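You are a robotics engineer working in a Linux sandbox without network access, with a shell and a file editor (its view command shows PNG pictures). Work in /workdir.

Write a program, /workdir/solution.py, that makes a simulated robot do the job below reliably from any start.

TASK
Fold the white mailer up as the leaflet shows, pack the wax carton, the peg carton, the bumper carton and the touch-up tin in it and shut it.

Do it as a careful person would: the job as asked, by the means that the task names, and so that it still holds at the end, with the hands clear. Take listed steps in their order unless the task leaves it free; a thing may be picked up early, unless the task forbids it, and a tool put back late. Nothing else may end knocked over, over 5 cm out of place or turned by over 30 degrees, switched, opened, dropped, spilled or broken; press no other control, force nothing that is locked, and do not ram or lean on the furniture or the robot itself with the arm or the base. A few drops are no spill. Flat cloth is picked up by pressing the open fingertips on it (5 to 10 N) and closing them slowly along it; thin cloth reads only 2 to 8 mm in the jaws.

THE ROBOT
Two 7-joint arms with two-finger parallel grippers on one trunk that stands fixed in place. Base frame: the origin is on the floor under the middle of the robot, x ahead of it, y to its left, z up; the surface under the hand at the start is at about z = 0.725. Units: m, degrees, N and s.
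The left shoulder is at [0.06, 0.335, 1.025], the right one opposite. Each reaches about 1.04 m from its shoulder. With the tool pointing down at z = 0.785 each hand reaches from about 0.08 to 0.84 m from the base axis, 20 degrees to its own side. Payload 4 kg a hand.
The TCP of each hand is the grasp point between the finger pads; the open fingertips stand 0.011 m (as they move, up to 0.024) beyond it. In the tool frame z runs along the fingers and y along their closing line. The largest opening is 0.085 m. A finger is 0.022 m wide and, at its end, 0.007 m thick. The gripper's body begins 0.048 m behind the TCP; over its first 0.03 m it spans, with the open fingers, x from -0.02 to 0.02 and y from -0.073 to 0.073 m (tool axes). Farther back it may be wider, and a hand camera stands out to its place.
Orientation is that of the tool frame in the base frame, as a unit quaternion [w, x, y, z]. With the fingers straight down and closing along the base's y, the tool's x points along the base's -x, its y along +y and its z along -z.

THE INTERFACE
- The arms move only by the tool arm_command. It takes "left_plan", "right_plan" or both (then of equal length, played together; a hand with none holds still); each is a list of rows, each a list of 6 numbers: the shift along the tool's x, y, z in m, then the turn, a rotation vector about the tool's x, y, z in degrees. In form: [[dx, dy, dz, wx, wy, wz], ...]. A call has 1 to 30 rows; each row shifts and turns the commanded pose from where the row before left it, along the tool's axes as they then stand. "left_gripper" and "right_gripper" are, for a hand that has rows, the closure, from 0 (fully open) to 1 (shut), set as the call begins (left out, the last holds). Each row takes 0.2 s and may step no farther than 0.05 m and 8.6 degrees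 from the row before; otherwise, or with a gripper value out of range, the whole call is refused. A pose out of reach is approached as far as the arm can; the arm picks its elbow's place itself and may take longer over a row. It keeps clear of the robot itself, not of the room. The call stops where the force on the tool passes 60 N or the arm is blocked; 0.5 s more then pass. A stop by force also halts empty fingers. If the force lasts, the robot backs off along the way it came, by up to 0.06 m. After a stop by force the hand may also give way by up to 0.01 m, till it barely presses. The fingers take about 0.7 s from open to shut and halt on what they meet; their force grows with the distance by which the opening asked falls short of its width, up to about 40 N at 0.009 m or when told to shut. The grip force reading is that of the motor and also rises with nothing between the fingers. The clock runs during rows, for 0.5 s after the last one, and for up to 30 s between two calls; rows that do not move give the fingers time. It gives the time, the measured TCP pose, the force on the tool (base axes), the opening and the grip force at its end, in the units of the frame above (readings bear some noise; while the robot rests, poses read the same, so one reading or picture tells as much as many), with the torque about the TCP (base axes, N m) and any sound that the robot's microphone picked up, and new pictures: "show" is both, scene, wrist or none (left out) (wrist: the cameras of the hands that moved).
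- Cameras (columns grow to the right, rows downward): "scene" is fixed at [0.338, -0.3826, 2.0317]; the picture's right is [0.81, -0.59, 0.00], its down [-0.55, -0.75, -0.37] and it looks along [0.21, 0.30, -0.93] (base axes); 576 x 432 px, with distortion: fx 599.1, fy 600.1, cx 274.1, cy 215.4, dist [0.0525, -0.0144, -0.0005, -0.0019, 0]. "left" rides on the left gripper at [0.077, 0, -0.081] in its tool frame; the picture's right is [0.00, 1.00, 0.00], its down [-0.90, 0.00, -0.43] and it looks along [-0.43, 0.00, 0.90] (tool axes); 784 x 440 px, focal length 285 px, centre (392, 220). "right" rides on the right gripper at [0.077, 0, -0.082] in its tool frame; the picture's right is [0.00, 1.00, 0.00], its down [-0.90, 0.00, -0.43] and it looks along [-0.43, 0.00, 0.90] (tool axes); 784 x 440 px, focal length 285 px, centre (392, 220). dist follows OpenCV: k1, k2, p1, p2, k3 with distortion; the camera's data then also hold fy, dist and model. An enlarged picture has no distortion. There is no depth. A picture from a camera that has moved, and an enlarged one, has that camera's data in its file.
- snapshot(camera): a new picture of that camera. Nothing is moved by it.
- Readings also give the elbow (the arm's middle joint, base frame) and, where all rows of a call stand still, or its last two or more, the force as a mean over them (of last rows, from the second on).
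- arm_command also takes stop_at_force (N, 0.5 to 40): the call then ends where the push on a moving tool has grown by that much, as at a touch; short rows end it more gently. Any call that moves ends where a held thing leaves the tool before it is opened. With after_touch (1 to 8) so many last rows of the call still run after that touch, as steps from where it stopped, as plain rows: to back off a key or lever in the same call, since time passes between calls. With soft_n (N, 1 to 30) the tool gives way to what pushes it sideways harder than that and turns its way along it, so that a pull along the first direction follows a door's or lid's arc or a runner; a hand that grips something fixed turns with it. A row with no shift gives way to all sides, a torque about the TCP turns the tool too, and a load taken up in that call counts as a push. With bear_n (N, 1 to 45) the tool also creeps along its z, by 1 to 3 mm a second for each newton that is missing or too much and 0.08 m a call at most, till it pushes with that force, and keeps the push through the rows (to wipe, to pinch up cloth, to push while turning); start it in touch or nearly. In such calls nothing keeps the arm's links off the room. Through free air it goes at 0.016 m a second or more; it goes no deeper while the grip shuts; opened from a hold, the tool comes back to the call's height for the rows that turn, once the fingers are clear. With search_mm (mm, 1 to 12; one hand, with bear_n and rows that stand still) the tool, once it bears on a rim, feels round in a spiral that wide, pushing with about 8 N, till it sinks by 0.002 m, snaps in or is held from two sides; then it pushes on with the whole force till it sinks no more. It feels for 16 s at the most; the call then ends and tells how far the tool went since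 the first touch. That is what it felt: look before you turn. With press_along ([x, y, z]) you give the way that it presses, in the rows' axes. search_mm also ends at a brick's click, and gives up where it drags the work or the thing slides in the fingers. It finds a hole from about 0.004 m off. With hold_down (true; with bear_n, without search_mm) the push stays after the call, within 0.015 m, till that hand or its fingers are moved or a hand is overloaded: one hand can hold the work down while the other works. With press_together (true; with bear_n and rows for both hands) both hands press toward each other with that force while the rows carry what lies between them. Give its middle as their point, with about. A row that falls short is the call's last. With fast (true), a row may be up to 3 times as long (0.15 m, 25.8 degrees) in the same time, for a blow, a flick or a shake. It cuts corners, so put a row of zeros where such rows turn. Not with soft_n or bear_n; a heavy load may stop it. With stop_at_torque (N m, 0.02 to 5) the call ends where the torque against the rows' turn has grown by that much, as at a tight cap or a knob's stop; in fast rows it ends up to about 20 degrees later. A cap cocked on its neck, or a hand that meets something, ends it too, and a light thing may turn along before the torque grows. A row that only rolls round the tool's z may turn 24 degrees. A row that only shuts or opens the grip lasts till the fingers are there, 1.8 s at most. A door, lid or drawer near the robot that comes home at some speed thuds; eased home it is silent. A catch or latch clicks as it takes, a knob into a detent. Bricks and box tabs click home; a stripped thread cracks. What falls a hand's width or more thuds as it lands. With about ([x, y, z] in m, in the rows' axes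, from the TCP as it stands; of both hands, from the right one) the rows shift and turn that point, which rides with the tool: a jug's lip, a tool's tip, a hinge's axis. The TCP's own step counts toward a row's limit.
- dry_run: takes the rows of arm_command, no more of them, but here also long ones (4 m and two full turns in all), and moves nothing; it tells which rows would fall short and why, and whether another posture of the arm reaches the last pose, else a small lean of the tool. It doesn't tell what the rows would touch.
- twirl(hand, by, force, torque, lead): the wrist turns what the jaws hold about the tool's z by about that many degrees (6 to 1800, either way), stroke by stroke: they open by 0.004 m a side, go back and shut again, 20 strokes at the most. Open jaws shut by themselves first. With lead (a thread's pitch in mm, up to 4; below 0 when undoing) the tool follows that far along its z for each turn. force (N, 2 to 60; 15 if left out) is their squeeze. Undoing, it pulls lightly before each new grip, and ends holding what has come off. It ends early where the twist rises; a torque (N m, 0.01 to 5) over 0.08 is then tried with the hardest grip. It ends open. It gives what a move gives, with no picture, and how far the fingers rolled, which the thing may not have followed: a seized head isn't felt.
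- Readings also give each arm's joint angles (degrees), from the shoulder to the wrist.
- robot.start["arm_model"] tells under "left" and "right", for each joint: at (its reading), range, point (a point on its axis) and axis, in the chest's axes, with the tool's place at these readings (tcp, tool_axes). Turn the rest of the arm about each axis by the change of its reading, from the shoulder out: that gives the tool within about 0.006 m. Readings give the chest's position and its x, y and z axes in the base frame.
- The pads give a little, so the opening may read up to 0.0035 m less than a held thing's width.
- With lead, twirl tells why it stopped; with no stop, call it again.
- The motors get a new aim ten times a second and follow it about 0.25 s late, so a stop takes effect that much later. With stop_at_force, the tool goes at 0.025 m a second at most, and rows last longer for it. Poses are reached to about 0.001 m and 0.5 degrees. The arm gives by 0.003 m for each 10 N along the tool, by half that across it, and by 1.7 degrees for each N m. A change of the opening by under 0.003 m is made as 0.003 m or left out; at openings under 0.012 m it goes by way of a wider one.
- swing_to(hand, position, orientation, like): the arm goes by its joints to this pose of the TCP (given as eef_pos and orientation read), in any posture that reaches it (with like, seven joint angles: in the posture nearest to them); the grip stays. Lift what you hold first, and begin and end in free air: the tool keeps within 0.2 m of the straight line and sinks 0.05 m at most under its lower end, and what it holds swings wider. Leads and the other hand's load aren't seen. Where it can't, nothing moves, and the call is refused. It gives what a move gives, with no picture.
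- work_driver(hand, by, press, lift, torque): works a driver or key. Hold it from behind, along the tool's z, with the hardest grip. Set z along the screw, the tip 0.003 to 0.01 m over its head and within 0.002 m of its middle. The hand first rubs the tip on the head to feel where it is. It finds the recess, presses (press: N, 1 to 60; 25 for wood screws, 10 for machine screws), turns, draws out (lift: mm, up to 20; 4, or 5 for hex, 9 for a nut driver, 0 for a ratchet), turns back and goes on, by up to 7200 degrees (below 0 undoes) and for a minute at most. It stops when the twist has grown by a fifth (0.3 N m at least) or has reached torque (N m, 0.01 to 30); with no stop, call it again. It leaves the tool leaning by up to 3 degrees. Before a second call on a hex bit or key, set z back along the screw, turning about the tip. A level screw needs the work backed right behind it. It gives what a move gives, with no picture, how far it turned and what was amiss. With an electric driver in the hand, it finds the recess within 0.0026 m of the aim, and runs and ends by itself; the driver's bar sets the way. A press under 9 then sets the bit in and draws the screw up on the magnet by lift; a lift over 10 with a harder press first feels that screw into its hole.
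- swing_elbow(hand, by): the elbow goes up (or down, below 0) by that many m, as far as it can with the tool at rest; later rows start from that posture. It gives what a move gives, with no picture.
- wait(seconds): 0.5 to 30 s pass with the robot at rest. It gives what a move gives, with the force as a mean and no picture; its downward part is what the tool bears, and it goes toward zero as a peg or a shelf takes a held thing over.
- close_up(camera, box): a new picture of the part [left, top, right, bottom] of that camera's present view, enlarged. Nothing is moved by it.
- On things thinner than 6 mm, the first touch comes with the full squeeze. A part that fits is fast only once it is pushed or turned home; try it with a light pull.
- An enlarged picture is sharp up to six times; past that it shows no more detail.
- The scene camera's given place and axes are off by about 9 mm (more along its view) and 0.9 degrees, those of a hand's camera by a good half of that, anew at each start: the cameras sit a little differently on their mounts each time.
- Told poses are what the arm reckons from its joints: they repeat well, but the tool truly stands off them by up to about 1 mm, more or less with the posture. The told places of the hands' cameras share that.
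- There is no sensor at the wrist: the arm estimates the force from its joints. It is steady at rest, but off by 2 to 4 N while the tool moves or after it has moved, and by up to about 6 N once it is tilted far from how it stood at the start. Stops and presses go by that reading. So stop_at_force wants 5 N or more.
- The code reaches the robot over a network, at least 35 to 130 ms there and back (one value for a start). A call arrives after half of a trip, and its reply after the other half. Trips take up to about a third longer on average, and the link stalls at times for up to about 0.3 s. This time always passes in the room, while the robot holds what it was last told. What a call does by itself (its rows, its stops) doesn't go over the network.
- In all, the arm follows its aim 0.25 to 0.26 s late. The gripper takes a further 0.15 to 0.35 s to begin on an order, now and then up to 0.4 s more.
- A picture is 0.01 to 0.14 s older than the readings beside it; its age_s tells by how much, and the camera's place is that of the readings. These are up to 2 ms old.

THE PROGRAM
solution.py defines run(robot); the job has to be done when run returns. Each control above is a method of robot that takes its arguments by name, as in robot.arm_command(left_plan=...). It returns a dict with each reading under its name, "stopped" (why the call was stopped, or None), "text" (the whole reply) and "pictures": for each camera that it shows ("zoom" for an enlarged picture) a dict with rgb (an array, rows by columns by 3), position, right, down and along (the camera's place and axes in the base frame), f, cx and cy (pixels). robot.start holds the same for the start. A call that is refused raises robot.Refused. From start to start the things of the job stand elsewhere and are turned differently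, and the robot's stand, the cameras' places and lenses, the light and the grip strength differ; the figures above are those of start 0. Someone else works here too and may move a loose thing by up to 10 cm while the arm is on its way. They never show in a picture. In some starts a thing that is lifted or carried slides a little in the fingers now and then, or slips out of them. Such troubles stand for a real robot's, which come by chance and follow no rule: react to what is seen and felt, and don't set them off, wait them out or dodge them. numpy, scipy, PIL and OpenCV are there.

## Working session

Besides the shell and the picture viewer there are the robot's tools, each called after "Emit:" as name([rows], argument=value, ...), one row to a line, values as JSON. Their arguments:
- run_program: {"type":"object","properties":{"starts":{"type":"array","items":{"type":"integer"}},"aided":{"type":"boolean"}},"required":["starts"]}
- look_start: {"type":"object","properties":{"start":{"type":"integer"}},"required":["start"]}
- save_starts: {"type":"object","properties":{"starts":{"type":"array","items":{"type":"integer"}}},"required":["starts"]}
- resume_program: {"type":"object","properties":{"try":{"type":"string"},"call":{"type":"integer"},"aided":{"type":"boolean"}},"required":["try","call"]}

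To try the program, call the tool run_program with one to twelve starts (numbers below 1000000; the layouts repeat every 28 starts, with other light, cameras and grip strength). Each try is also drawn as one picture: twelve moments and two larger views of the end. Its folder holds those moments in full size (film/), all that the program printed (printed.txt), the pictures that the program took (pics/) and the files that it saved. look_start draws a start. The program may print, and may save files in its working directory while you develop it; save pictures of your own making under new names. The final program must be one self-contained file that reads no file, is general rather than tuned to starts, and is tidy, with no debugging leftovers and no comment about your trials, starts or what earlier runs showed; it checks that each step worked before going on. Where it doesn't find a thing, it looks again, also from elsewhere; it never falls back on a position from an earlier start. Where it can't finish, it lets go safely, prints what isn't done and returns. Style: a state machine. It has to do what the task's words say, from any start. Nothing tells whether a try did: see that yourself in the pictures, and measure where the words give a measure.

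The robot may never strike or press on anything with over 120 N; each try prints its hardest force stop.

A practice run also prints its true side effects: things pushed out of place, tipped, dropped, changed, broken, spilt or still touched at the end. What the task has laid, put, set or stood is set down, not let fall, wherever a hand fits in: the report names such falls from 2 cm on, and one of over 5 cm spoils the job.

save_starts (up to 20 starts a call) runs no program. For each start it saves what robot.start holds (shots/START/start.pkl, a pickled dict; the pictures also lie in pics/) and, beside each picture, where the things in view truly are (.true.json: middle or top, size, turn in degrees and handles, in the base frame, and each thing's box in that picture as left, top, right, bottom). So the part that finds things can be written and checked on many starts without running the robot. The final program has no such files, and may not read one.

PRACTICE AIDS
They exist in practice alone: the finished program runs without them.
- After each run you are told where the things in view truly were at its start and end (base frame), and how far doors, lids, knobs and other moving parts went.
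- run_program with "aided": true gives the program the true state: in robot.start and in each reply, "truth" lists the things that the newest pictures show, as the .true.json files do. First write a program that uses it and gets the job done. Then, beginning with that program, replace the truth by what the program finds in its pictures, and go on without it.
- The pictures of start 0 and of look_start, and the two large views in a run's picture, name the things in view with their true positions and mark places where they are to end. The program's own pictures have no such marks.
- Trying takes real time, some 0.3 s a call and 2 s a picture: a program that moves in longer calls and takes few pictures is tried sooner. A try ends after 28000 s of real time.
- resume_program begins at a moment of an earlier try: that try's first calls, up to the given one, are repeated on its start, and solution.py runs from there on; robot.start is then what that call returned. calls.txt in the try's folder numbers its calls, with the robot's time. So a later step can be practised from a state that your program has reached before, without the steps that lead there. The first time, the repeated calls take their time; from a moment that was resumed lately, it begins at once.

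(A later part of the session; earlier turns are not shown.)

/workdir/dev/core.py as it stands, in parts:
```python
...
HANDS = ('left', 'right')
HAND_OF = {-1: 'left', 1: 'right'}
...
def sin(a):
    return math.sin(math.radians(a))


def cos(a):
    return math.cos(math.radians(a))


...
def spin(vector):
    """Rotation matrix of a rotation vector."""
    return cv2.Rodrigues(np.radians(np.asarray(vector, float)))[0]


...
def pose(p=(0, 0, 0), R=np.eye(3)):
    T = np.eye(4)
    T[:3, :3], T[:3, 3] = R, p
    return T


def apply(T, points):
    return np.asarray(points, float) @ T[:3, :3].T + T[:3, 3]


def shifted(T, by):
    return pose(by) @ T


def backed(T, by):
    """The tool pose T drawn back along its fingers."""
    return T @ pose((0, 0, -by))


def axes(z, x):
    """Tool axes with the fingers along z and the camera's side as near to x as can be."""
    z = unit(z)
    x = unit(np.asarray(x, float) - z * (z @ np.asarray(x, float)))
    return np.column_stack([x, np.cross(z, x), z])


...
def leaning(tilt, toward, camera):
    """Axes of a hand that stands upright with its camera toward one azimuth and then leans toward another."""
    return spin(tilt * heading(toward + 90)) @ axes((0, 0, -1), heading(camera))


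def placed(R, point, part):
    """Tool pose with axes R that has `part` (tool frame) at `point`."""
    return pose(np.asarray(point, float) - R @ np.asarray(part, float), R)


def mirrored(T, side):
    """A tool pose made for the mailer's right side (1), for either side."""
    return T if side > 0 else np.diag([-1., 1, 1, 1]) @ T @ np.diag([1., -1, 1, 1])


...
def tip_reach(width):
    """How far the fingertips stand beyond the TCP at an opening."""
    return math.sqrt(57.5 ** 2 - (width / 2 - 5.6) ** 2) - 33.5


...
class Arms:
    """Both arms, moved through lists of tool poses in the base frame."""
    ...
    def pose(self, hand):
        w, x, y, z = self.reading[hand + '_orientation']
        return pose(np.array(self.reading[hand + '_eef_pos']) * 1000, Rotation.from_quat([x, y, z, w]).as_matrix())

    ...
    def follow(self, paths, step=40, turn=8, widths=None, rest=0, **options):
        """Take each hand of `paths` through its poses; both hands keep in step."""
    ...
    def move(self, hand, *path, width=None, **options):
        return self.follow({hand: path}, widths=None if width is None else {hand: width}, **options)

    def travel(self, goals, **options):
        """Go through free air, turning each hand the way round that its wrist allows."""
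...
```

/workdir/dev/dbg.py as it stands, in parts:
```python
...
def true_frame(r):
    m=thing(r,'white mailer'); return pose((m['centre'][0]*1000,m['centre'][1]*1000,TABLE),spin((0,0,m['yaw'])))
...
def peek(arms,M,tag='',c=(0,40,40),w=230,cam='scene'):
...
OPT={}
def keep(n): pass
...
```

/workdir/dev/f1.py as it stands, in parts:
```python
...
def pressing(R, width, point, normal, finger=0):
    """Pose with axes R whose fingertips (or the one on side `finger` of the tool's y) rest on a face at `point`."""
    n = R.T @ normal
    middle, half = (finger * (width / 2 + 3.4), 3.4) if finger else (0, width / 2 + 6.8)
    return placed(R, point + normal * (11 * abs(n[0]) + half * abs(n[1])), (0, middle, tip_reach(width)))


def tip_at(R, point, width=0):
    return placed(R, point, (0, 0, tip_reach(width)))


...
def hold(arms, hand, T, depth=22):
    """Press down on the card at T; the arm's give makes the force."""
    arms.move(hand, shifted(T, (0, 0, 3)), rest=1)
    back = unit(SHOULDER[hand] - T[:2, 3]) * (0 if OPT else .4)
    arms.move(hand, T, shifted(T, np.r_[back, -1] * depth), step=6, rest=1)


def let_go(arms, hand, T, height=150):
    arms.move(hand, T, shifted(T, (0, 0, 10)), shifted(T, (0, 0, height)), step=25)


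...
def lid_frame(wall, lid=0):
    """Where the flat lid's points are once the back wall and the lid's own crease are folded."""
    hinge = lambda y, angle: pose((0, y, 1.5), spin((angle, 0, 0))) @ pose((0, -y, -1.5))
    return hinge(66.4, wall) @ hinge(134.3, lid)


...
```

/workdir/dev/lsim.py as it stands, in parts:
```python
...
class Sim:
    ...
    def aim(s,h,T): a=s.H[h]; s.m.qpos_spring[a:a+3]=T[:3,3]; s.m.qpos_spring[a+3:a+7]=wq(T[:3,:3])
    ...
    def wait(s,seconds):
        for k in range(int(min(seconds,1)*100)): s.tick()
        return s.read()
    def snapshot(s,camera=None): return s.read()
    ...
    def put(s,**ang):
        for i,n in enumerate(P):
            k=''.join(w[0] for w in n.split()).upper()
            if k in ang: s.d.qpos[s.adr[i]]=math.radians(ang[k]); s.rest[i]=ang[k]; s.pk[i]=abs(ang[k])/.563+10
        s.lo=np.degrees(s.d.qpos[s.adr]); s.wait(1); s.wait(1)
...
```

```bash
cd /workdir/dev; cat > f2.py <<'EOF'


def tuck_grip(side, lid, tuck, press=0):
    """A hand's grip on the tuck flap of the formed box, the camera toward its own side."""
    flap = lid_frame(90, lid) @ pose((30, 264 - press, 1.5), spin((tuck, 0, 0)))
    return mirrored(flap @ tip_at(axes((0, -1, 0), (1, 0, 0)), (0, 14, 0)), side)


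def take_tuck(arms, M, side, lid, rep):
    hand = HAND_OF[side]
    at = lambda *k: M @ tuck_grip(side, *k)
    T = shifted(at(lid, -lid), M[:3, :3] @ (0, 12, 0))
    arms.travel({hand: shifted(T, (0, 0, 85))}, widths={hand: 66})
    arms.move(hand, T, step=25, rest=1); rep('astride')
    arms.move(hand, at(lid, -lid), width=0, rest=3); rep(f'pinched {arms.width(hand):.1f}')
    arms.move(hand, at(lid / 2, -lid / 2), at(0, 0), at(0, 0, 5), step=15, rest=1); rep('upright')


def wing_pose(M, side, angle):
    """The shut fingers on the outside of a wing of the upright lid."""
    lid = lid_frame(90, 0)
    normal = lid[:3, :3] @ (sin(angle), 0, -cos(angle))
    point = apply(lid, (97 + 46 * cos(angle), 215, 1.5 + 46 * sin(angle))) + 1.5 * normal
    R = spin((0, 0, np.interp(angle, [70, 160], [0, -28]))) @ leaning(50, 0, -90)
    return M @ mirrored(pressing(R, 0, point, normal), side)


def fold_wing(arms, M, side, rep):
    hand = HAND_OF[side]
    at = lambda angle: wing_pose(M, side, angle)
    outside = shifted(at(-20), M[:3, :3] @ (side * 50, 0, 25))
    arms.travel({hand: outside}, widths={hand: 0})
    arms.move(hand, *map(at, range(-20, 91, 10)), step=20, rest=1); rep('90')
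    arms.move(hand, *map(at, range(100, 186, 10)), step=15, rest=2); rep('peak')
    arms.move(hand, *map(at, range(165, 74, -15)), shifted(at(75), M[:3, :3] @ (side * 70, -20, 50))); rep('rest')


def lid_pose(lid, tuck, near, far):
    """One fingertip on the lid `near` its fold with the tuck flap, the other `far` down the flap; also their opening."""
    F = lid_frame(90, lid)
    a = apply(F, (0, 264 - near, 0))
    b = apply(F, (0, 264 + far * cos(tuck) + 1.5 * sin(tuck), 1.5 + far * sin(tuck) - 1.5 * cos(tuck)))
    width = np.linalg.norm(a - b)
    return tip_at(axes(np.cross(a - b, (1, 0, 0)), (-1, 0, 0)), (a + b) / 2, width), width


def hook_pose(lid, width=84):
    """The upright open hand with its far finger behind the lid."""
    point = apply(lid_frame(90, lid), (0, 264 - 22, 0))
    return placed(leaning(0, 0, 180), point, (0, -width / 2, tip_reach(width)))


def shut_lid(arms, M, rep):
    hand = 'left'
    at = lambda *k: M @ tuck_grip(-1, *k)
    H = M @ placed(leaning(20, 0, 0), (108.5, -35, 71), (-5, 0, tip_reach(0)))
    arms.travel({'right': shifted(H, (0, 0, 50))})
    hold(arms, 'right', H, 14); rep('held')
    arms.move(hand, *[at(*k) for k in np.linspace((0, 0), (-42, 116), 15)], rest=2); rep('tuck')
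    arms.move(hand, *[at(*k) for k in np.linspace((-42, 116), (10, 58), 8)], rest=1)
    arms.move(hand, at(3, 58), width=45, rest=3)
    arms.move(hand, backed(at(3, 58), 70)); rep('let go'); keep('tuck')
    T = shifted(M @ hook_pose(-8), (0, 0, 0))
    arms.travel({hand: shifted(T, (0, 0, 90))}, widths={hand: 84})
    arms.move(hand, T, step=25); rep('behind')
    arms.move(hand, *[M @ hook_pose(a) for a in range(0, 31, 5)], step=15, rest=1); rep('30')
    arms.move(hand, *[M @ hook_pose(a) for a in range(35, 51, 5)], step=15, rest=1); rep('50')
    for k in ((52, 55, 24, 50), (53, 75, 28, 46), (54, 95, 30, 42), (56, 114, 32, 36), (64, 114, 32, 32), (71, 110, 32, 28)):
        T, width = lid_pose(*k)
        arms.move(hand, M @ T, width=width, rest=1); rep(f'{k[:2]} w{width:.0f}')
    last = lambda lid, R: M @ placed(R, apply(lid_frame(90, lid), (0, 264 - 32, 0)), (0, -width / 2 - 2, tip_reach(width)))
    arms.move(hand, last(71, leaning(0, 0, 180)), rest=1); rep('upright')
    arms.move(hand, *[last(a, leaning(0, 0, 180)) for a in (80, 86, 90)], step=8, rest=1); rep('down')
    arms.move(hand, shifted(arms.aim[hand], (0, 0, -14)), step=5, rest=2); rep('pressed')
    arms.move(hand, shifted(arms.aim[hand], (0, 0, 120)), step=15); rep('off')
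    let_go(arms, 'right', H, 100); rep('end')
EOF
cat > x4.py <<'EOF'
def run(robot):
    if OPT:
        SIM.put(FW=90, BW=90, L=-22, RLW=19, LFE=90, RFE=90, LBE=90, RBE=90, ROW=90, LOW=90, RWT=90, LWT=90, RIW=90, LIW=90)
    arms = Arms(robot); M = true_frame(robot.snapshot(camera='scene'))
    rep = lambda t: peek(arms, M, t, c=(0, 40, 110), w=170)
    arms.follow({h: [shifted(arms.aim[h], (0, 0, 1000 - arms.aim[h][2, 3]))] for h in HANDS})
    for side in (1, -1):
        other = HAND_OF[-side]
        arms.travel({other: shifted(wing_pose(M, -side, 60), M[:3, :3] @ (-side * 90, 0, 90))})
        take_tuck(arms, M, side, -22 if side > 0 else -15, rep)
        fold_wing(arms, M, -side, rep)
        if side > 0:
            arms.move('right', M @ tuck_grip(1, -8, 8), step=15)
            arms.move('right', M @ tuck_grip(1, -8, 8), width=60, rest=3)
            arms.move('right', shifted(arms.aim['right'], (0, 0, 90))); rep('free')
    keep('wings')
    shut_lid(arms, M, rep)
    robot.wait(seconds=10); rep('later')
EOF
python3 lrun.py "centre=(.53,0),draw=dict(az=-25,el=18,c=(0,20,150),span=520,size=(200,170)),cols=9" core.py dbg.py f1.py f2.py x4.py | sed -E 's/ [LR][OIWFB]+T?>(base|[LRFB][A-Z]+)=[0-9]+//g' | cut -c1-150
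```

```text
astride | 530 0 0 -90.0   | CLICK left CLICK right
pinched 2.0 | 550 0 0 -89.9  BW=90 L=-14 TF=13 | r:spring>TF=0 r:pad>TF=31
upright | 513 0 0 -89.9  L=-9 TF=8 | r:pad>TF=41
90 | 507 -6 2 -89.8 1 L=-11 TF=11 LLW=86 | r:pad>TF=53 l:pad>LLW=4
peak | 523 0 0 -90.2  L=-4 TF=4 LLW=180 | r:pad>TF=37 l:pad>LLW=3 l:pad>lid=3
rest | 514 0 0 -90.1  L=-8 TF=7 LLW=96 | r:pad>TF=31 l:pad>LLW=2
free | 533 0 0 -90.1  BW=88 L=-15 TF=5 | r:pad>TF=34
astride | 533 0 0 -90.1   |
pinched 2.2 | 541 0 0 -90.0  BW=90 L=-11 TF=10 | l:pad>TF=39
upright | 513 0 0 -89.9  L=-8 TF=7 | l:pad>TF=47
90 | 511 1 0 -90.1  L=-9 RLW=87 | l:pad>TF=55 r:pad>RLW=3
peak | 520 1 0 -89.7  L=-6 TF=6 RLW=180 | l:pad>TF=34 r:pad>RLW=3 r:pad>lid=4
rest | 518 0 0 -89.9  RLW=96 | l:pad>TF=30 r:pad>RLW=2
held | 518 0 0 -89.9   | l:pad>TF=20 r:pad>RWT=8
tuck | 526 6 3 -92.2 3 BW=87 L=-31(-36) TF=111 | l:pad>TF=64 r:pad>RWT=16 r:pad>ROW=12
let go | 530 6 0 -91.9  BW=90 L=1 TF=58(54) | l:pad>TF=53 r:pad>ROW=6
behind | 530 6 0 -91.9   | r:pad>ROW=0 l:pad>TF=0
30 | 478 7 0 -90.1  L=8 | r:pad>ROW=1 l:back>lid=1
50 | 450 7 0 -90.1  L=16 | l:back>lid=1 l:knuckle>TF=3 r:pad>ROW=0 l:knuckle>lid=4
(52, 55) w68 | 370 7 0 -90.1  L=11 | l:knuckle>lid=1
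(53, 75) w62 | 370 7 0 -90.1  L=14 | l:knuckle>lid=0 l:coupler>lid=1
(54, 95) w52 | 365 7 0 -90.1  L=18 | l:coupler>lid=1
(56, 114) w40 | 356 7 0 -90.1  L=16 | l:coupler>lid=1
(64, 114) w37 | 337 7 0 -90.1  L=13 | l:coupler>lid=2
(71, 110) w37 | 331 7 0 -90.1   | l:coupler>lid=2
upright | 330 7 0 -90.1  L=10 | l:coupler>lid=1
down | 330 7 0 -90.1   |
pressed | 330 7 0 -90.1   |
off | 330 7 0 -90.1   |
end | 330 7 0 -90.1   |
later | 330 7 0 -90.1   |
sim 94 real 12
```

View /tmp/a.png

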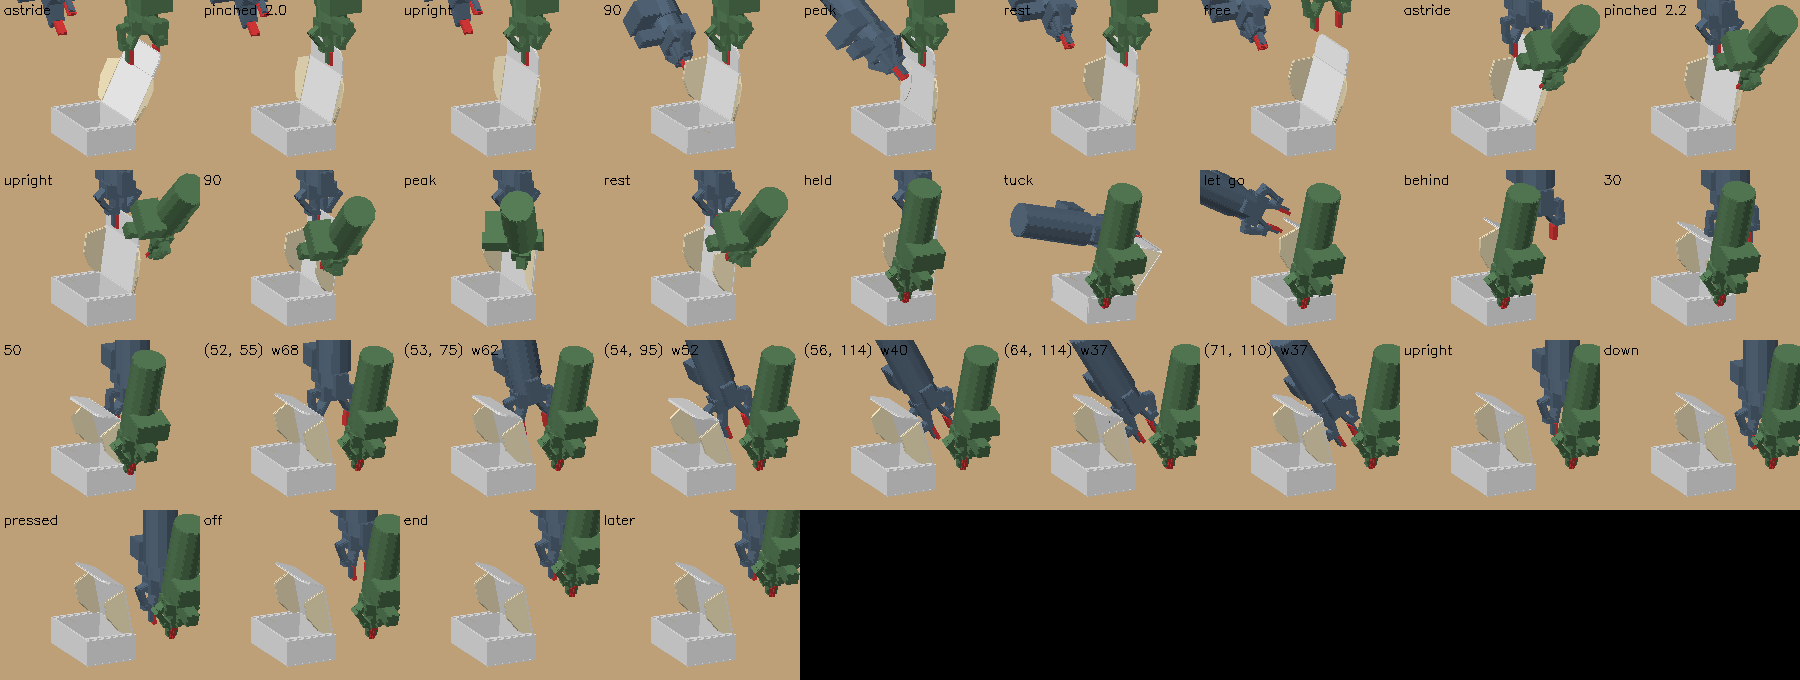

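```bash
cd /workdir; ls; ls dev runs | head -100; cat dev/core.py
```

```text
__pycache__
dev
pics
runs
shots
solution.py
start0
dev:
aims.txt
core.py
dbg.py
e1.py
e2.py
e3.py
e4.py
e5.py
f1.py
f1_old.py
f2.py
last.sh
lib0.py
log.txt
lrun.py
lsim.py
mk.sh
mont.py
rect.py
res.py
show.sh
t1.py
t2.py
t3.py
x1.py
x2.py
x3.py
x4.py

runs:
003_start6
004_start23
005_start23
006_start23
007_start23
008_start23
009_start23
010_start23
011_start23
012_start23
013_start23
014_start23
015_start23
016_start23
016_start25
017_start23
018_start23
018_start25
019_start23
019_start25
020_start23
021_start15
022_start15
023_start15
024_start15
025_start15
026_start15
027_start15
028_start15
029_start15
030_start15
031_start15
032_start15
033_start15
"""Fold the white mailer, pack the four things in it and shut it.  Lengths are in mm, angles in degrees."""
import math
import re
import numpy as np
import cv2
from scipy.spatial.transform import Rotation

HANDS = ('left', 'right')
HAND_OF = {-1: 'left', 1: 'right'}
TABLE = 725.0
OPEN = 85.2


# ---------------------------------------------------------------- poses

def sin(a):
    return math.sin(math.radians(a))


def cos(a):
    return math.cos(math.radians(a))


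def unit(v):
    v = np.asarray(v, float)
    return v / np.linalg.norm(v)


def spin(vector):
    """Rotation matrix of a rotation vector."""
    return cv2.Rodrigues(np.radians(np.asarray(vector, float)))[0]


def spin_of(R):
    """Rotation vector of a rotation matrix."""
    return np.degrees(Rotation.from_matrix(R).as_rotvec())


def pose(p=(0, 0, 0), R=np.eye(3)):
    T = np.eye(4)
    T[:3, :3], T[:3, 3] = R, p
    return T


def apply(T, points):
    return np.asarray(points, float) @ T[:3, :3].T + T[:3, 3]


def shifted(T, by):
    return pose(by) @ T


def backed(T, by):
    """The tool pose T drawn back along its fingers."""
    return T @ pose((0, 0, -by))


def axes(z, x):
    """Tool axes with the fingers along z and the camera's side as near to x as can be."""
    z = unit(z)
    x = unit(np.asarray(x, float) - z * (z @ np.asarray(x, float)))
    return np.column_stack([x, np.cross(z, x), z])


def heading(azimuth):
    return np.array([cos(azimuth), sin(azimuth), 0.0])


def leaning(tilt, toward, camera):
    """Axes of a hand that stands upright with its camera toward one azimuth and then leans toward another."""
    return spin(tilt * heading(toward + 90)) @ axes((0, 0, -1), heading(camera))


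def placed(R, point, part):
    """Tool pose with axes R that has `part` (tool frame) at `point`."""
    return pose(np.asarray(point, float) - R @ np.asarray(part, float), R)


def mirrored(T, side):
    """A tool pose made for the mailer's right side (1), for either side."""
    return T if side > 0 else np.diag([-1., 1, 1, 1]) @ T @ np.diag([1., -1, 1, 1])


def row(A, B):
    return np.r_[A[:3, :3].T @ (B[:3, 3] - A[:3, 3]), spin_of(A[:3, :3].T @ B[:3, :3])]


def blend(A, B, share):
    r = row(A, B) * share
    return A @ pose(r[:3], spin(r[3:]))


def tip_reach(width):
    """How far the fingertips stand beyond the TCP at an opening."""
    return math.sqrt(57.5 ** 2 - (width / 2 - 5.6) ** 2) - 33.5


# ---------------------------------------------------------------- the arms

UPRIGHT = axes((0, 0, -1), (-1, 0, 0))


class Trouble(Exception):
    """A step did not go as it should."""


class Arms:
    """Both arms, moved through lists of tool poses in the base frame."""

    def __init__(self, robot):
        self.robot = robot
        self.reading = robot.start
        self.aim = {hand: self.pose(hand) for hand in HANDS}

    def pose(self, hand):
        w, x, y, z = self.reading[hand + '_orientation']
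        return pose(np.array(self.reading[hand + '_eef_pos']) * 1000, Rotation.from_quat([x, y, z, w]).as_matrix())

    def width(self, hand):
        return self.reading[hand + '_grip_width'] * 1000

    def force(self, hand):
        return np.array(self.reading[hand + '_ft_force'])

    def follow(self, paths, step=40, turn=8, widths=None, rest=0, **options):
        """Take each hand of `paths` through its poses; both hands keep in step."""
        ways = {hand: [self.aim[hand]] for hand in paths}
        for i in range(max(map(len, paths.values()))):
            legs = {hand: (ways[hand][-1], path[min(i, len(path) - 1)]) for hand, path in paths.items()}
            sizes = [np.linalg.norm(row(*leg).reshape(2, 3), axis=1) / (step, turn) for leg in legs.values()]
            count = max(1, math.ceil(np.max(sizes) - 1e-6))
            for hand, leg in legs.items():
                ways[hand] += [blend(*leg, (j + 1) / count) for j in range(count)]
        for way in ways.values():
            way += [way[-1]] * rest
        grips = {hand + '_gripper': float(np.clip(1 - width / OPEN, 0, 1)) for hand, width in (widths or {}).items()}
        done = 0
        while done < len(way) - 1:
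            parts = {hand: [self.aim[hand]] + way[done + 1:done + 31] for hand, way in ways.items()}
            plans = {hand + '_plan': [(row(A, B) * [.001, .001, .001, 1, 1, 1]).tolist() for A, B in zip(part, part[1:])]
                     for hand, part in parts.items()}
            self.reading = self.robot.arm_command(**plans, **grips, **options)
            grips, stopped = {}, self.reading['stopped']
            if not stopped:
                self.aim.update({hand: part[-1] for hand, part in parts.items()})
                done += 30
                continue
            idle = {hand: [T] for hand, T in self.aim.items() if hand not in paths}
            self.aim = {hand: self.pose(hand) for hand in HANDS}
            log('STOP', stopped[:80])
            if idle:
                self.follow(idle, step=12)
            if 'left the tool' not in stopped:
                return stopped
            rows = int(re.search(r'row (\d+)', stopped).group(1))
            rest = {hand: way[min(done + rows, len(way) - 1):] for hand, way in ways.items()}
            return self.follow(rest, min(step + 1, 49), min(turn + .4, 8.55), **options)
        return None

    def move(self, hand, *path, width=None, **options):
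        return self.follow({hand: path}, widths=None if width is None else {hand: width}, **options)

    def travel(self, goals, **options):
        """Go through free air, turning each hand the way round that its wrist allows."""
        ends = {hand: (self.tilt_and_yaw(hand, self.aim[hand]), self.tilt_and_yaw(hand, T)) for hand, T in goals.items()}
        count = max(math.ceil(max(np.linalg.norm(goals[hand][:3, 3] - self.aim[hand][:3, 3]) / 45,
                                  (abs(b[3] - a[3]) + np.linalg.norm(b[:3] - a[:3])) / 8.4, 1))
                    for hand, (a, b) in ends.items())
        paths = {hand: [] for hand in goals}
        for hand, (a, b) in ends.items():
            start, goal = self.aim[hand][:3, 3], goals[hand][:3, 3]
            for share in np.arange(1, count + 1) / count:
                turn = a + (b - a) * share
                paths[hand].append(pose(start + (goal - start) * share, spin(turn[:3]) @ spin((0, 0, turn[3])) @ UPRIGHT))
        self.follow(paths, step=49, turn=8.5, **options)
        for hand in goals:
            miss = np.linalg.norm(row(self.aim[hand], self.pose(hand)).reshape(2, 3), axis=1)
            if miss[0] > 6 or miss[1] > 2.5:
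                self.aim[hand] = self.pose(hand)
                raise Trouble(f'the {hand} hand did not reach its place')

    @staticmethod
    def tilt_and_yaw(hand, T):
        z = T[:3, 2]
        across = np.cross((0, 0, -1), z)
        size = np.linalg.norm(across)
        tilt = across / max(size, 1e-9) * math.degrees(math.atan2(size, -z[2]))
        level = spin(-tilt) @ T[:3, :3] @ UPRIGHT.T
        least = -35 if hand == 'left' else -325
        return np.r_[tilt, (math.degrees(math.atan2(level[1, 0], level[0, 0])) - least) % 360 + least]
```

```bash
cd /workdir/dev; cat dbg.py f1.py x1.py x2.py
```

```text
LOG=open('log.txt','w')
np.set_printoptions(precision=1, suppress=True, linewidth=160)
def log(*a): print(*a,file=LOG,flush=True)
def short(n): return ''.join(w[0] for w in n.replace('white mailer ','').split()).upper()
def dproject(pic,P):
    d=np.asarray(P,float)/1000-pic['position']; return np.array([pic['cx']+pic['f']*(d@pic['right'])/(d@pic['along']),pic['cy']+pic['f']*(d@pic['down'])/(d@pic['along'])])
def thing(r,n): return next((t for t in r.get('truth',[]) if t['name']==n),None)
def true_frame(r):
    m=thing(r,'white mailer'); return pose((m['centre'][0]*1000,m['centre'][1]*1000,TABLE),spin((0,0,m['yaw'])))
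SCENE={}; WAS={}
def peek(arms,M,tag='',c=(0,40,40),w=230,cam='scene'):
    if cam=='scene':
        if not SCENE: SCENE.update(arms.robot.snapshot(camera='scene')['pictures']['scene'])
        sc=SCENE; P=apply(M,c); u=dproject(sc,P); k=w/1000*sc['f']/((P/1000-sc['position'])@sc['along'])
        r=arms.robot.close_up(camera='scene',box=[int(v) for v in (max(0,u[0]-k*1.33),max(0,u[1]-k),min(576,u[0]+k*1.33),min(432,u[1]+k))])
    else: r=arms.robot.snapshot(camera=cam)
    m=thing(r,'white mailer'); lag={h[0]:(M[:3,:3].T@(arms.aim[h]-arms.pose(h))[:3,3]).round().astype(int).tolist() for h in HANDS}
    A={short(t['name']):t['now'] for t in r.get('truth',[]) if 'now' in t}
    for t in r.get('truth',[]):
        for key,n,sg in (('back ear','bw',1),('front ear','fw',-1),('lid wing','lid',1)):
            if key in t['name']:
                a=M[:3,:3].T@np.array(t['axis'])*(1 if 'left' in t['name'] else -1); A[n]=math.degrees(math.atan2(sg*a[2],a[1]))
    WAS.update(ch:={k:v for k,v in A.items() if abs(v-WAS.get(k,0))>.9})
    log('%.0f'%r.get('t',arms.reading['t']),tag,'|',m and '%d %d %d %d %d'%(*(np.array(m['centre'])*1000-[0,0,726]).round(),m['yaw'],m['tilt']),' '.join(f"{k}={v:.0f}" for k,v in ch.items()),
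        arms.reading['stopped'] or '','| lag',*[f'{h}{v}' for h,v in lag.items() if 1<max(map(abs,v))<15],*[f'F{h[0]}{(M[:3,:3].T@arms.force(h)).round().astype(int).tolist()}' for h in HANDS if np.linalg.norm(arms.force(h))>6])
    return r
OPT={}
def keep(n): pass
import json
AIMS=open('aims.txt','w'); RESUME={}
_follow,_init=Arms.follow,Arms.__init__
def _f(self,*a,**k):
    r=_follow(self,*a,**k); [log('  ',x,self.reading[x]) for x in self.reading if 'sound' in x or 'heard' in x or 'mic' in x]; print(json.dumps([self.reading['t'],{h:T.round(6).tolist() for h,T in self.aim.items()}]),file=AIMS,flush=True); return r
def _i(self,robot):
    _init(self,robot); self.aim.update({h:np.array(T) for h,T in RESUME.items()})
Arms.follow,Arms.__init__=_f,_i


# ---------------------------------------------------------------- fingers on card

UP = np.array([0, 0, 1.])
SHOULDER = {'left': (60, 335), 'right': (60, -335)}


def pressing(R, width, point, normal, finger=0):
    """Pose with axes R whose fingertips (or the one on side `finger` of the tool's y) rest on a face at `point`."""
    n = R.T @ normal
    middle, half = (finger * (width / 2 + 3.4), 3.4) if finger else (0, width / 2 + 6.8)
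    return placed(R, point + normal * (11 * abs(n[0]) + half * abs(n[1])), (0, middle, tip_reach(width)))


def tip_at(R, point, width=0):
    return placed(R, point, (0, 0, tip_reach(width)))


class Edge:
    """A free edge of the flat blank, with poses in its frame: x inward, z up."""

    def __init__(self, M, point, inward, width=32):
        self.frame, self.width = M @ pose((*point, 0), spin((0, 0, inward))), width

    def corners(self, a, b, tilt=0):
        """The leading corners of the two fingertips at (inward, up) a and b."""
        du, dz = b[0] - a[0], b[1] - a[1]
        y = unit((du, -math.sqrt((self.width + 6.8) ** 2 - du ** 2 - dz ** 2), dz))
        z = np.array([sin(tilt), 0, -cos(tilt)])
        z = unit(z - y * (y @ z))
        middle = ((a[0] + b[0]) / 2, 0, (a[1] + b[1]) / 2)
        return self.frame @ placed(np.column_stack([np.cross(y, z), y, z]), middle, (11, 0, tip_reach(self.width)))

    def above(self, height=120):
        return self.corners((-9, height), (-9, height))

    def rocked(self, inward, tilt):
        return self.corners(*[(inward, .5 + 22 * sin(tilt))] * 2, tilt)

    def ramp(self, length, angle, tilt, bite):
        """The sides of the fingers carry the edge of a panel that is raised by `angle`."""
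        reach = length - bite
        tip = (length - reach * cos(angle) - 1.5 * sin(angle) + 8 * sin(tilt),
               2.5 + reach * sin(angle) - 1.5 * cos(angle) - 8 * cos(tilt))
        return self.corners(tip, tip, tilt)

    def face(self, hinge, angle, radius, tilt):
        """The fingertips on the outside of a panel that turns about the hinge (inward, up)."""
        normal = np.array([-sin(angle), 0, -cos(angle)])
        point = (hinge[0], 0, hinge[1]) + radius * np.array([-cos(angle), 0, sin(angle)]) + 1.5 * normal
        return self.frame @ pressing(leaning(tilt, 180, 0), self.width, point, normal)


def take_edge(arms, hand, edge, bite):
    """One fingertip lifts the edge by friction, the other slips under it, and the hand rocks in."""
    at = edge.corners
    arms.move(hand, at((-7, 4), (-11, 5)), rest=1)
    arms.move(hand, at((-7, -1.5), (-11, 1)), rest=1)
    arms.move(hand, at((bite, -1.5), (bite - 4, 1)), step=4, turn=6, rest=1)
    arms.move(hand, at((bite, 5.5), (bite - 4, .5)), at((bite, 5.5), (bite, 0)), at((bite - 3, 5.5), (bite, 0)),
              at((bite - 2, 2.5), (bite, 2.5), 7), edge.rocked(bite + 1, 14), edge.rocked(bite + 3, 22), step=3, turn=4)


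def hold(arms, hand, T, depth=22):
    """Press down on the card at T; the arm's give makes the force."""
    arms.move(hand, shifted(T, (0, 0, 3)), rest=1)
    back = unit(SHOULDER[hand] - T[:2, 3]) * (0 if OPT else .4)
    arms.move(hand, T, shifted(T, np.r_[back, -1] * depth), step=6, rest=1)


def let_go(arms, hand, T, height=150):
    arms.move(hand, T, shifted(T, (0, 0, 10)), shifted(T, (0, 0, height)), step=25)


def holder(M, side, point, tilt):
    """Shut fingers on the card at `point`, leaning toward their own side, the camera looking across."""
    return M @ mirrored(pressing(leaning(tilt, 0, 180), 0, np.array([*point, 3.]), UP), side)


def raise_front(arms, M, rep):
    edge, length = Edge(M, (-45, -135), 90), 68.4
    H = M @ pressing(spin((6, 0, 0)) @ leaning(22, 0, -90), 0, np.array([65, 22, 3.]), UP)
    arms.travel({'right': shifted(H, (0, 0, 110)), 'left': edge.above()}, widths={'left': edge.width, 'right': 0})
    hold(arms, 'right', H); rep('held')
    take_edge(arms, 'left', edge, 8); rep('edge')
    arms.move('left', *[edge.ramp(length, *k) for k in ((20, 28, 6), (25, 32, 6), (30, 35, 5), (40, 35, 5), (55, 35, 4))], step=4, turn=4)
    arc = lambda t: edge.face((length, 1.5), t, 55, np.interp(t, [60, 120], [35, 20]))
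    arms.move('left', *map(arc, range(60, 156, 5)), rest=1); rep('155')
    arms.move('left', *map(arc, range(160, 176, 5)), rest=5); rep('peak')
    arms.move('left', *map(arc, range(160, 69, -10)), edge.face((length, 1.5), 55, 60, 30))
    arms.move('left', shifted(arms.aim['left'], M[:3, :3] @ (0, -30, 120)))
    let_go(arms, 'right', H, 110); rep('rest')


def lid_frame(wall, lid=0):
    """Where the flat lid's points are once the back wall and the lid's own crease are folded."""
    hinge = lambda y, angle: pose((0, y, 1.5), spin((angle, 0, 0))) @ pose((0, -y, -1.5))
    return hinge(66.4, wall) @ hinge(134.3, lid)


def wing_grip(wall, lid, wing, push=0):
    """The right hand's grip on the lid's right wing at these three folds, pushed toward the lid's hinge."""
    return lid_frame(wall, lid) @ pose((97, 216 - push, 1.5), spin((0, -wing, 0))) @ pose((62, 2, 0), axes((-cos(10), -sin(10), 0), (0, 1, 0)))


def raise_back(arms, M, rep):
    edge, length = Edge(M, (156.6, 215), 180, 26), 59.6
    H = holder(M, -1, (55, 190), 30)
    arms.travel({'left': shifted(H, (0, 0, 150)), 'right': edge.above()}, widths={'left': 0, 'right': edge.width})
    hold(arms, 'left', H, 26)
    take_edge(arms, 'right', edge, 5); rep('edge')
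    arms.move('right', *[edge.ramp(length, *k) for k in ((20, 28, 6), (25, 32, 6), (30, 35, 5), (40, 35, 5), (55, 35, 4))], step=4, turn=4)
    arms.move('right', *[edge.face((length, 1.5), t, r, 30) for t, r in ((60, 46), (70, 46), (80, 46), (92, 46), (92, 46), (70, 46), (45, 50), (45, 100))]); rep('wing')
    let_go(arms, 'left', H, 60)
    H = M @ pressing(leaning(25, -100, -90), 0, np.array([-50, -38, 3.]), UP)
    at = lambda *k: M @ wing_grip(*k)
    arms.travel({'left': shifted(H, (0, 0, 60)), 'right': backed(at(0, 0, 52), 60)}, widths={'right': 50})
    hold(arms, 'left', H)
    arms.move('right', at(0, 0, 52), step=15)
    arms.move('right', at(0, 0, 52), width=0, rest=3); rep(f'shut {arms.width("right"):.1f}')
    keys = np.array([(0, 0, 52, 0), (10, 0, 52, 0), (60, -4, 28, 0), (80, -10, 18, 4), (100, -20, 10, 8), (120, -32, 5, 10), (140, -48, 5, 12), (163, -67, 5, 17)])
    crank = lambda t: at(t, *[np.interp(t, keys[:, 0], keys[:, i]) for i in (1, 2, 3)])
    arms.move('right', *map(crank, range(5, 81, 5)), step=20); rep('80')
    for t in (100, 120, 140, 163):
        arms.move('right', *map(crank, (t - 12, t - 8, t - 4, t)), step=20, rest=1); rep(f'{t}')
    arms.move('right', *[at(*k) for k in np.linspace((160, -65, 5, 8), (100, -35, 10, 0), 10)], rest=1); rep('100')
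    arms.move('right', *[at(*k) for k in np.linspace((100, -35, 10, 0), (98, 0, 10, 0), 6)], rest=1); rep('straight')
    arms.move('right', at(92, -10, 15), at(88, -18, 20))
    arms.move('right', at(88, -18, 20), width=60, rest=3)
    arms.move('right', backed(at(88, -18, 20), 70)); rep('rest')
    let_go(arms, 'left', H, 110)


def ear_pose(M, side, end, angle):
    """The shut fingers low on the outside of an ear (end: -1 front, 1 back) that is folded by `angle`."""
    if angle < 0:
        point, normal = np.array([89 + 63 * cos(angle), end * (68.5 - 63 * sin(angle)), 13]), np.array([0., end, 0])
    else:
        normal = np.array([sin(angle), end * cos(angle), 0])
        point = np.array([105 + 47 * cos(angle), end * (67 - 47 * sin(angle)), 13]) + 1.5 * normal
    forward = np.interp(angle, [10, 60], [0, 16]) if end > 0 else 0
    R = spin((forward, 0, 0)) @ leaning(np.interp(angle, [0, 40, 90, 150], [52, 50, 32, 5]), 0, -90)
    return M @ mirrored(pressing(R, 0, point, normal), side)


def fold_ears(arms, M, side, rep):
    hand = HAND_OF[side]
    for end in (1, -1):
        at = lambda angle: ear_pose(M, side, end, angle)
        start = shifted(at(-50), M[:3, :3] @ (0, end * 16, 0))
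        outside = shifted(start, M[:3, :3] @ (side * 70, 0, 30))
        arms.travel({hand: outside}, widths={hand: 0})
        arms.move(hand, start, step=25); rep('start')
        arms.move(hand, *map(at, range(-50, 161, 10)), step=15, rest=1); rep('peak')
        arms.move(hand, *map(at, range(150, 59, -15)), shifted(at(60), M[:3, :3] @ (side * 90, -end * 20, 40))); rep('rest')


ROLL = [(90, 45, 24, 72), (100, 46, 18, 72), (110, 46, 13, 68), (120, 47, 9, 60), (130, 48, 5, 50),
        (140, 51, 2, 43), (150, 55, 0, 37), (160, 57, -3, 29), (170, 57, -4, 19), (180, 57, -3, 9.3)]


def roll_pose(wall, roll, radius, tilt, width):
    """One fingertip on the inner wall, rolled over the outer wall's top; the other outside the outer wall."""
    way = lambda a: np.array([cos(a), 0, sin(a)])
    normal = way(wall + roll - 90)
    point = (108.3, 8, 1.5) + 68 * way(wall) + 6.7 * way(wall + roll / 2) + radius * way(wall + roll) + 1.5 * normal
    R = leaning(tilt, 0, -90)
    return pressing(R, width, point, normal, -1 if R[0, 1] > 0 else 1)


def side_edge(M, side):
    return Edge(M, (side * 250.6, 0), 90 + 90 * side)


def raise_side(arms, M, side, rep):
    hand, length, edge = HAND_OF[side], 142.3, side_edge(M, side)
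    arms.travel({hand: edge.above()}, widths={hand: edge.width})
    take_edge(arms, hand, edge, 5); rep('edge')
    arms.move(hand, *[edge.ramp(length, *k) for k in ((10, 20, 6), (14, 28, 5), (20, 35, 5), (30, 40, 5), (40, 45, 5), (50, 50, 6))], step=8, turn=5)
    arms.move(hand, *[edge.face((length, 1.5), t, r, 50) for t, r in ((60, 112), (70, 112), (80, 112), (92, 112))], step=12, rest=1); rep('90')
    arms.move(hand, *[edge.face((length, 1.5), t, r, 50) for t, r in ((75, 112), (55, 112), (35, 135), (33, 170))]); rep('rest')


def straddle(M, side, y, height):
    """Fingers on either side of an ear or a side wall; `height` is that of their tips when shut."""
    return M @ mirrored(tip_at(leaning(0, 0, -90), (106, y, height)), side)


def draw_upright(arms, M, side, end, lean, rep):
    """Grip an ear and swing it about the crease of its wall, which leans outward by `lean`."""
    hand = HAND_OF[side]
    T = straddle(M, side, end * 32, 45)
    hinge = M @ pose((0, end * 66.5, 1.5))
    swung = lambda angle, down: shifted(hinge @ pose(R=spin((end * angle, 0, 0))) @ np.linalg.inv(hinge) @ T, (0, 0, -down))
    arms.travel({hand: shifted(T, (0, 0, 90))}, widths={hand: 42})
    arms.move(hand, T, step=25, rest=1)
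    arms.move(hand, T, width=0, rest=3); rep(f'grip {arms.width(hand):.1f}')
    arms.move(hand, swung(lean / 2, 2), swung(lean + 4, 5), turn=4, rest=1); rep('swung')
    arms.move(hand, swung(lean + 1, 3), rest=1); rep('back')


def leave_wall(arms, hand, rep):
    T = arms.pose(hand)
    arms.move(hand, T, step=8)
    arms.move(hand, T, width=42, rest=3)
    arms.move(hand, backed(T, 110), step=25); rep('left')


def bend_side(arms, M, side, rep):
    hand, length, edge = HAND_OF[side], 142.3, side_edge(M, side)
    face = lambda angle, radius, tilt=50: edge.face((length, 1.5), angle, radius, tilt)
    arms.travel({hand: shifted(face(30, 175), (0, 0, 90))}, widths={hand: edge.width})
    arms.move(hand, face(30, 175), face(32, 118), *[face(t, r) for t, r in ((45, 112), (60, 112), (70, 118), (80, 122), (90, 124))], step=15, rest=1); rep('90')
    top = lambda t: edge.face((length + 1, 69.5), t, 56, np.interp(t, [90, 200], [50, 25]))
    arms.move(hand, *map(top, range(100, 201, 10)), step=12, rest=1); rep('200')
    arms.move(hand, *map(top, range(180, 119, -20)), face(70, 120, 45), face(45, 150, 40)); rep('rest')
    at = lambda *k: M @ mirrored(roll_pose(*k), side)
    arms.travel({hand: shifted(at(45, 55, 45, 28, 72), M[:3, :3] @ (side * 35, 0, 10))}, widths={hand: 72})
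    arms.move(hand, *[at(w, r, 45, 28, 72) for w, r in ((50, 58), (65, 62), (80, 66), (90, 72))], step=10, rest=1); rep('72')
    arms.move(hand, at(90, *ROLL[0]), at(90, *ROLL[1]), step=6, turn=5, rest=1)
    for k in ROLL[2:4]:
        arms.move(hand, at(90, *k), width=k[3], rest=1)
    rep('120')


def seat_side(arms, M, side, rep):
    hand = HAND_OF[side]
    at = lambda *k: M @ mirrored(roll_pose(*k), side)
    for k in ROLL[4:]:
        arms.move(hand, at(90, *k), width=k[3], rest=2); rep(f'{k[0]} w{arms.width(hand):.1f} f{arms.reading[hand + "_finger_force"]}')
    palm = lambda height: M @ mirrored(tip_at(leaning(25, -90, -90), (105, 10, height), 10), side)
    arms.move(hand, palm(20), turn=6, rest=1); rep('leant')
    for h in (12, 4, -4, -12):
        arms.move(hand, palm(h), step=4, rest=1); rep(f'palm {h} w{arms.width(hand):.1f}')
def run(robot):
    arms = Arms(robot); M = true_frame(robot.snapshot(camera='scene'))
    rep = lambda t: peek(arms, M, t, c=(20, 30, 60), w=170)
    raise_back(arms, M, rep); keep('back')
    M = true_frame(rep('M'))
    raise_front(arms, M, rep); keep('front')
def run(robot):
    arms = Arms(robot); M = true_frame(robot.snapshot(camera='scene'))
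    rep = lambda t: peek(arms, M, t, c=(side * 60, 10, 50), w=150)
    side = -1
    draw_upright(arms, M, 1, -1, 7, rep); leave_wall(arms, 'right', rep)
    M = true_frame(rep('M'))
    H = holder(M, 1, (50, -5), 12)
    arms.travel({'right': shifted(H, (0, 0, 130))}, widths={'right': 0}); hold(arms, 'right', H)
    bend_side(arms, M, -1, rep)
    let_go(arms, 'right', H, 130)
    draw_upright(arms, M, 1, 1, 13, rep)
    seat_side(arms, M, -1, rep)
    leave_wall(arms, 'right', rep)
    side = 1; M = true_frame(rep('M'))
    bend_side(arms, M, 1, rep)
    seat_side(arms, M, 1, rep)
    leave_wall(arms, 'right', rep); leave_wall(arms, 'left', rep)
```

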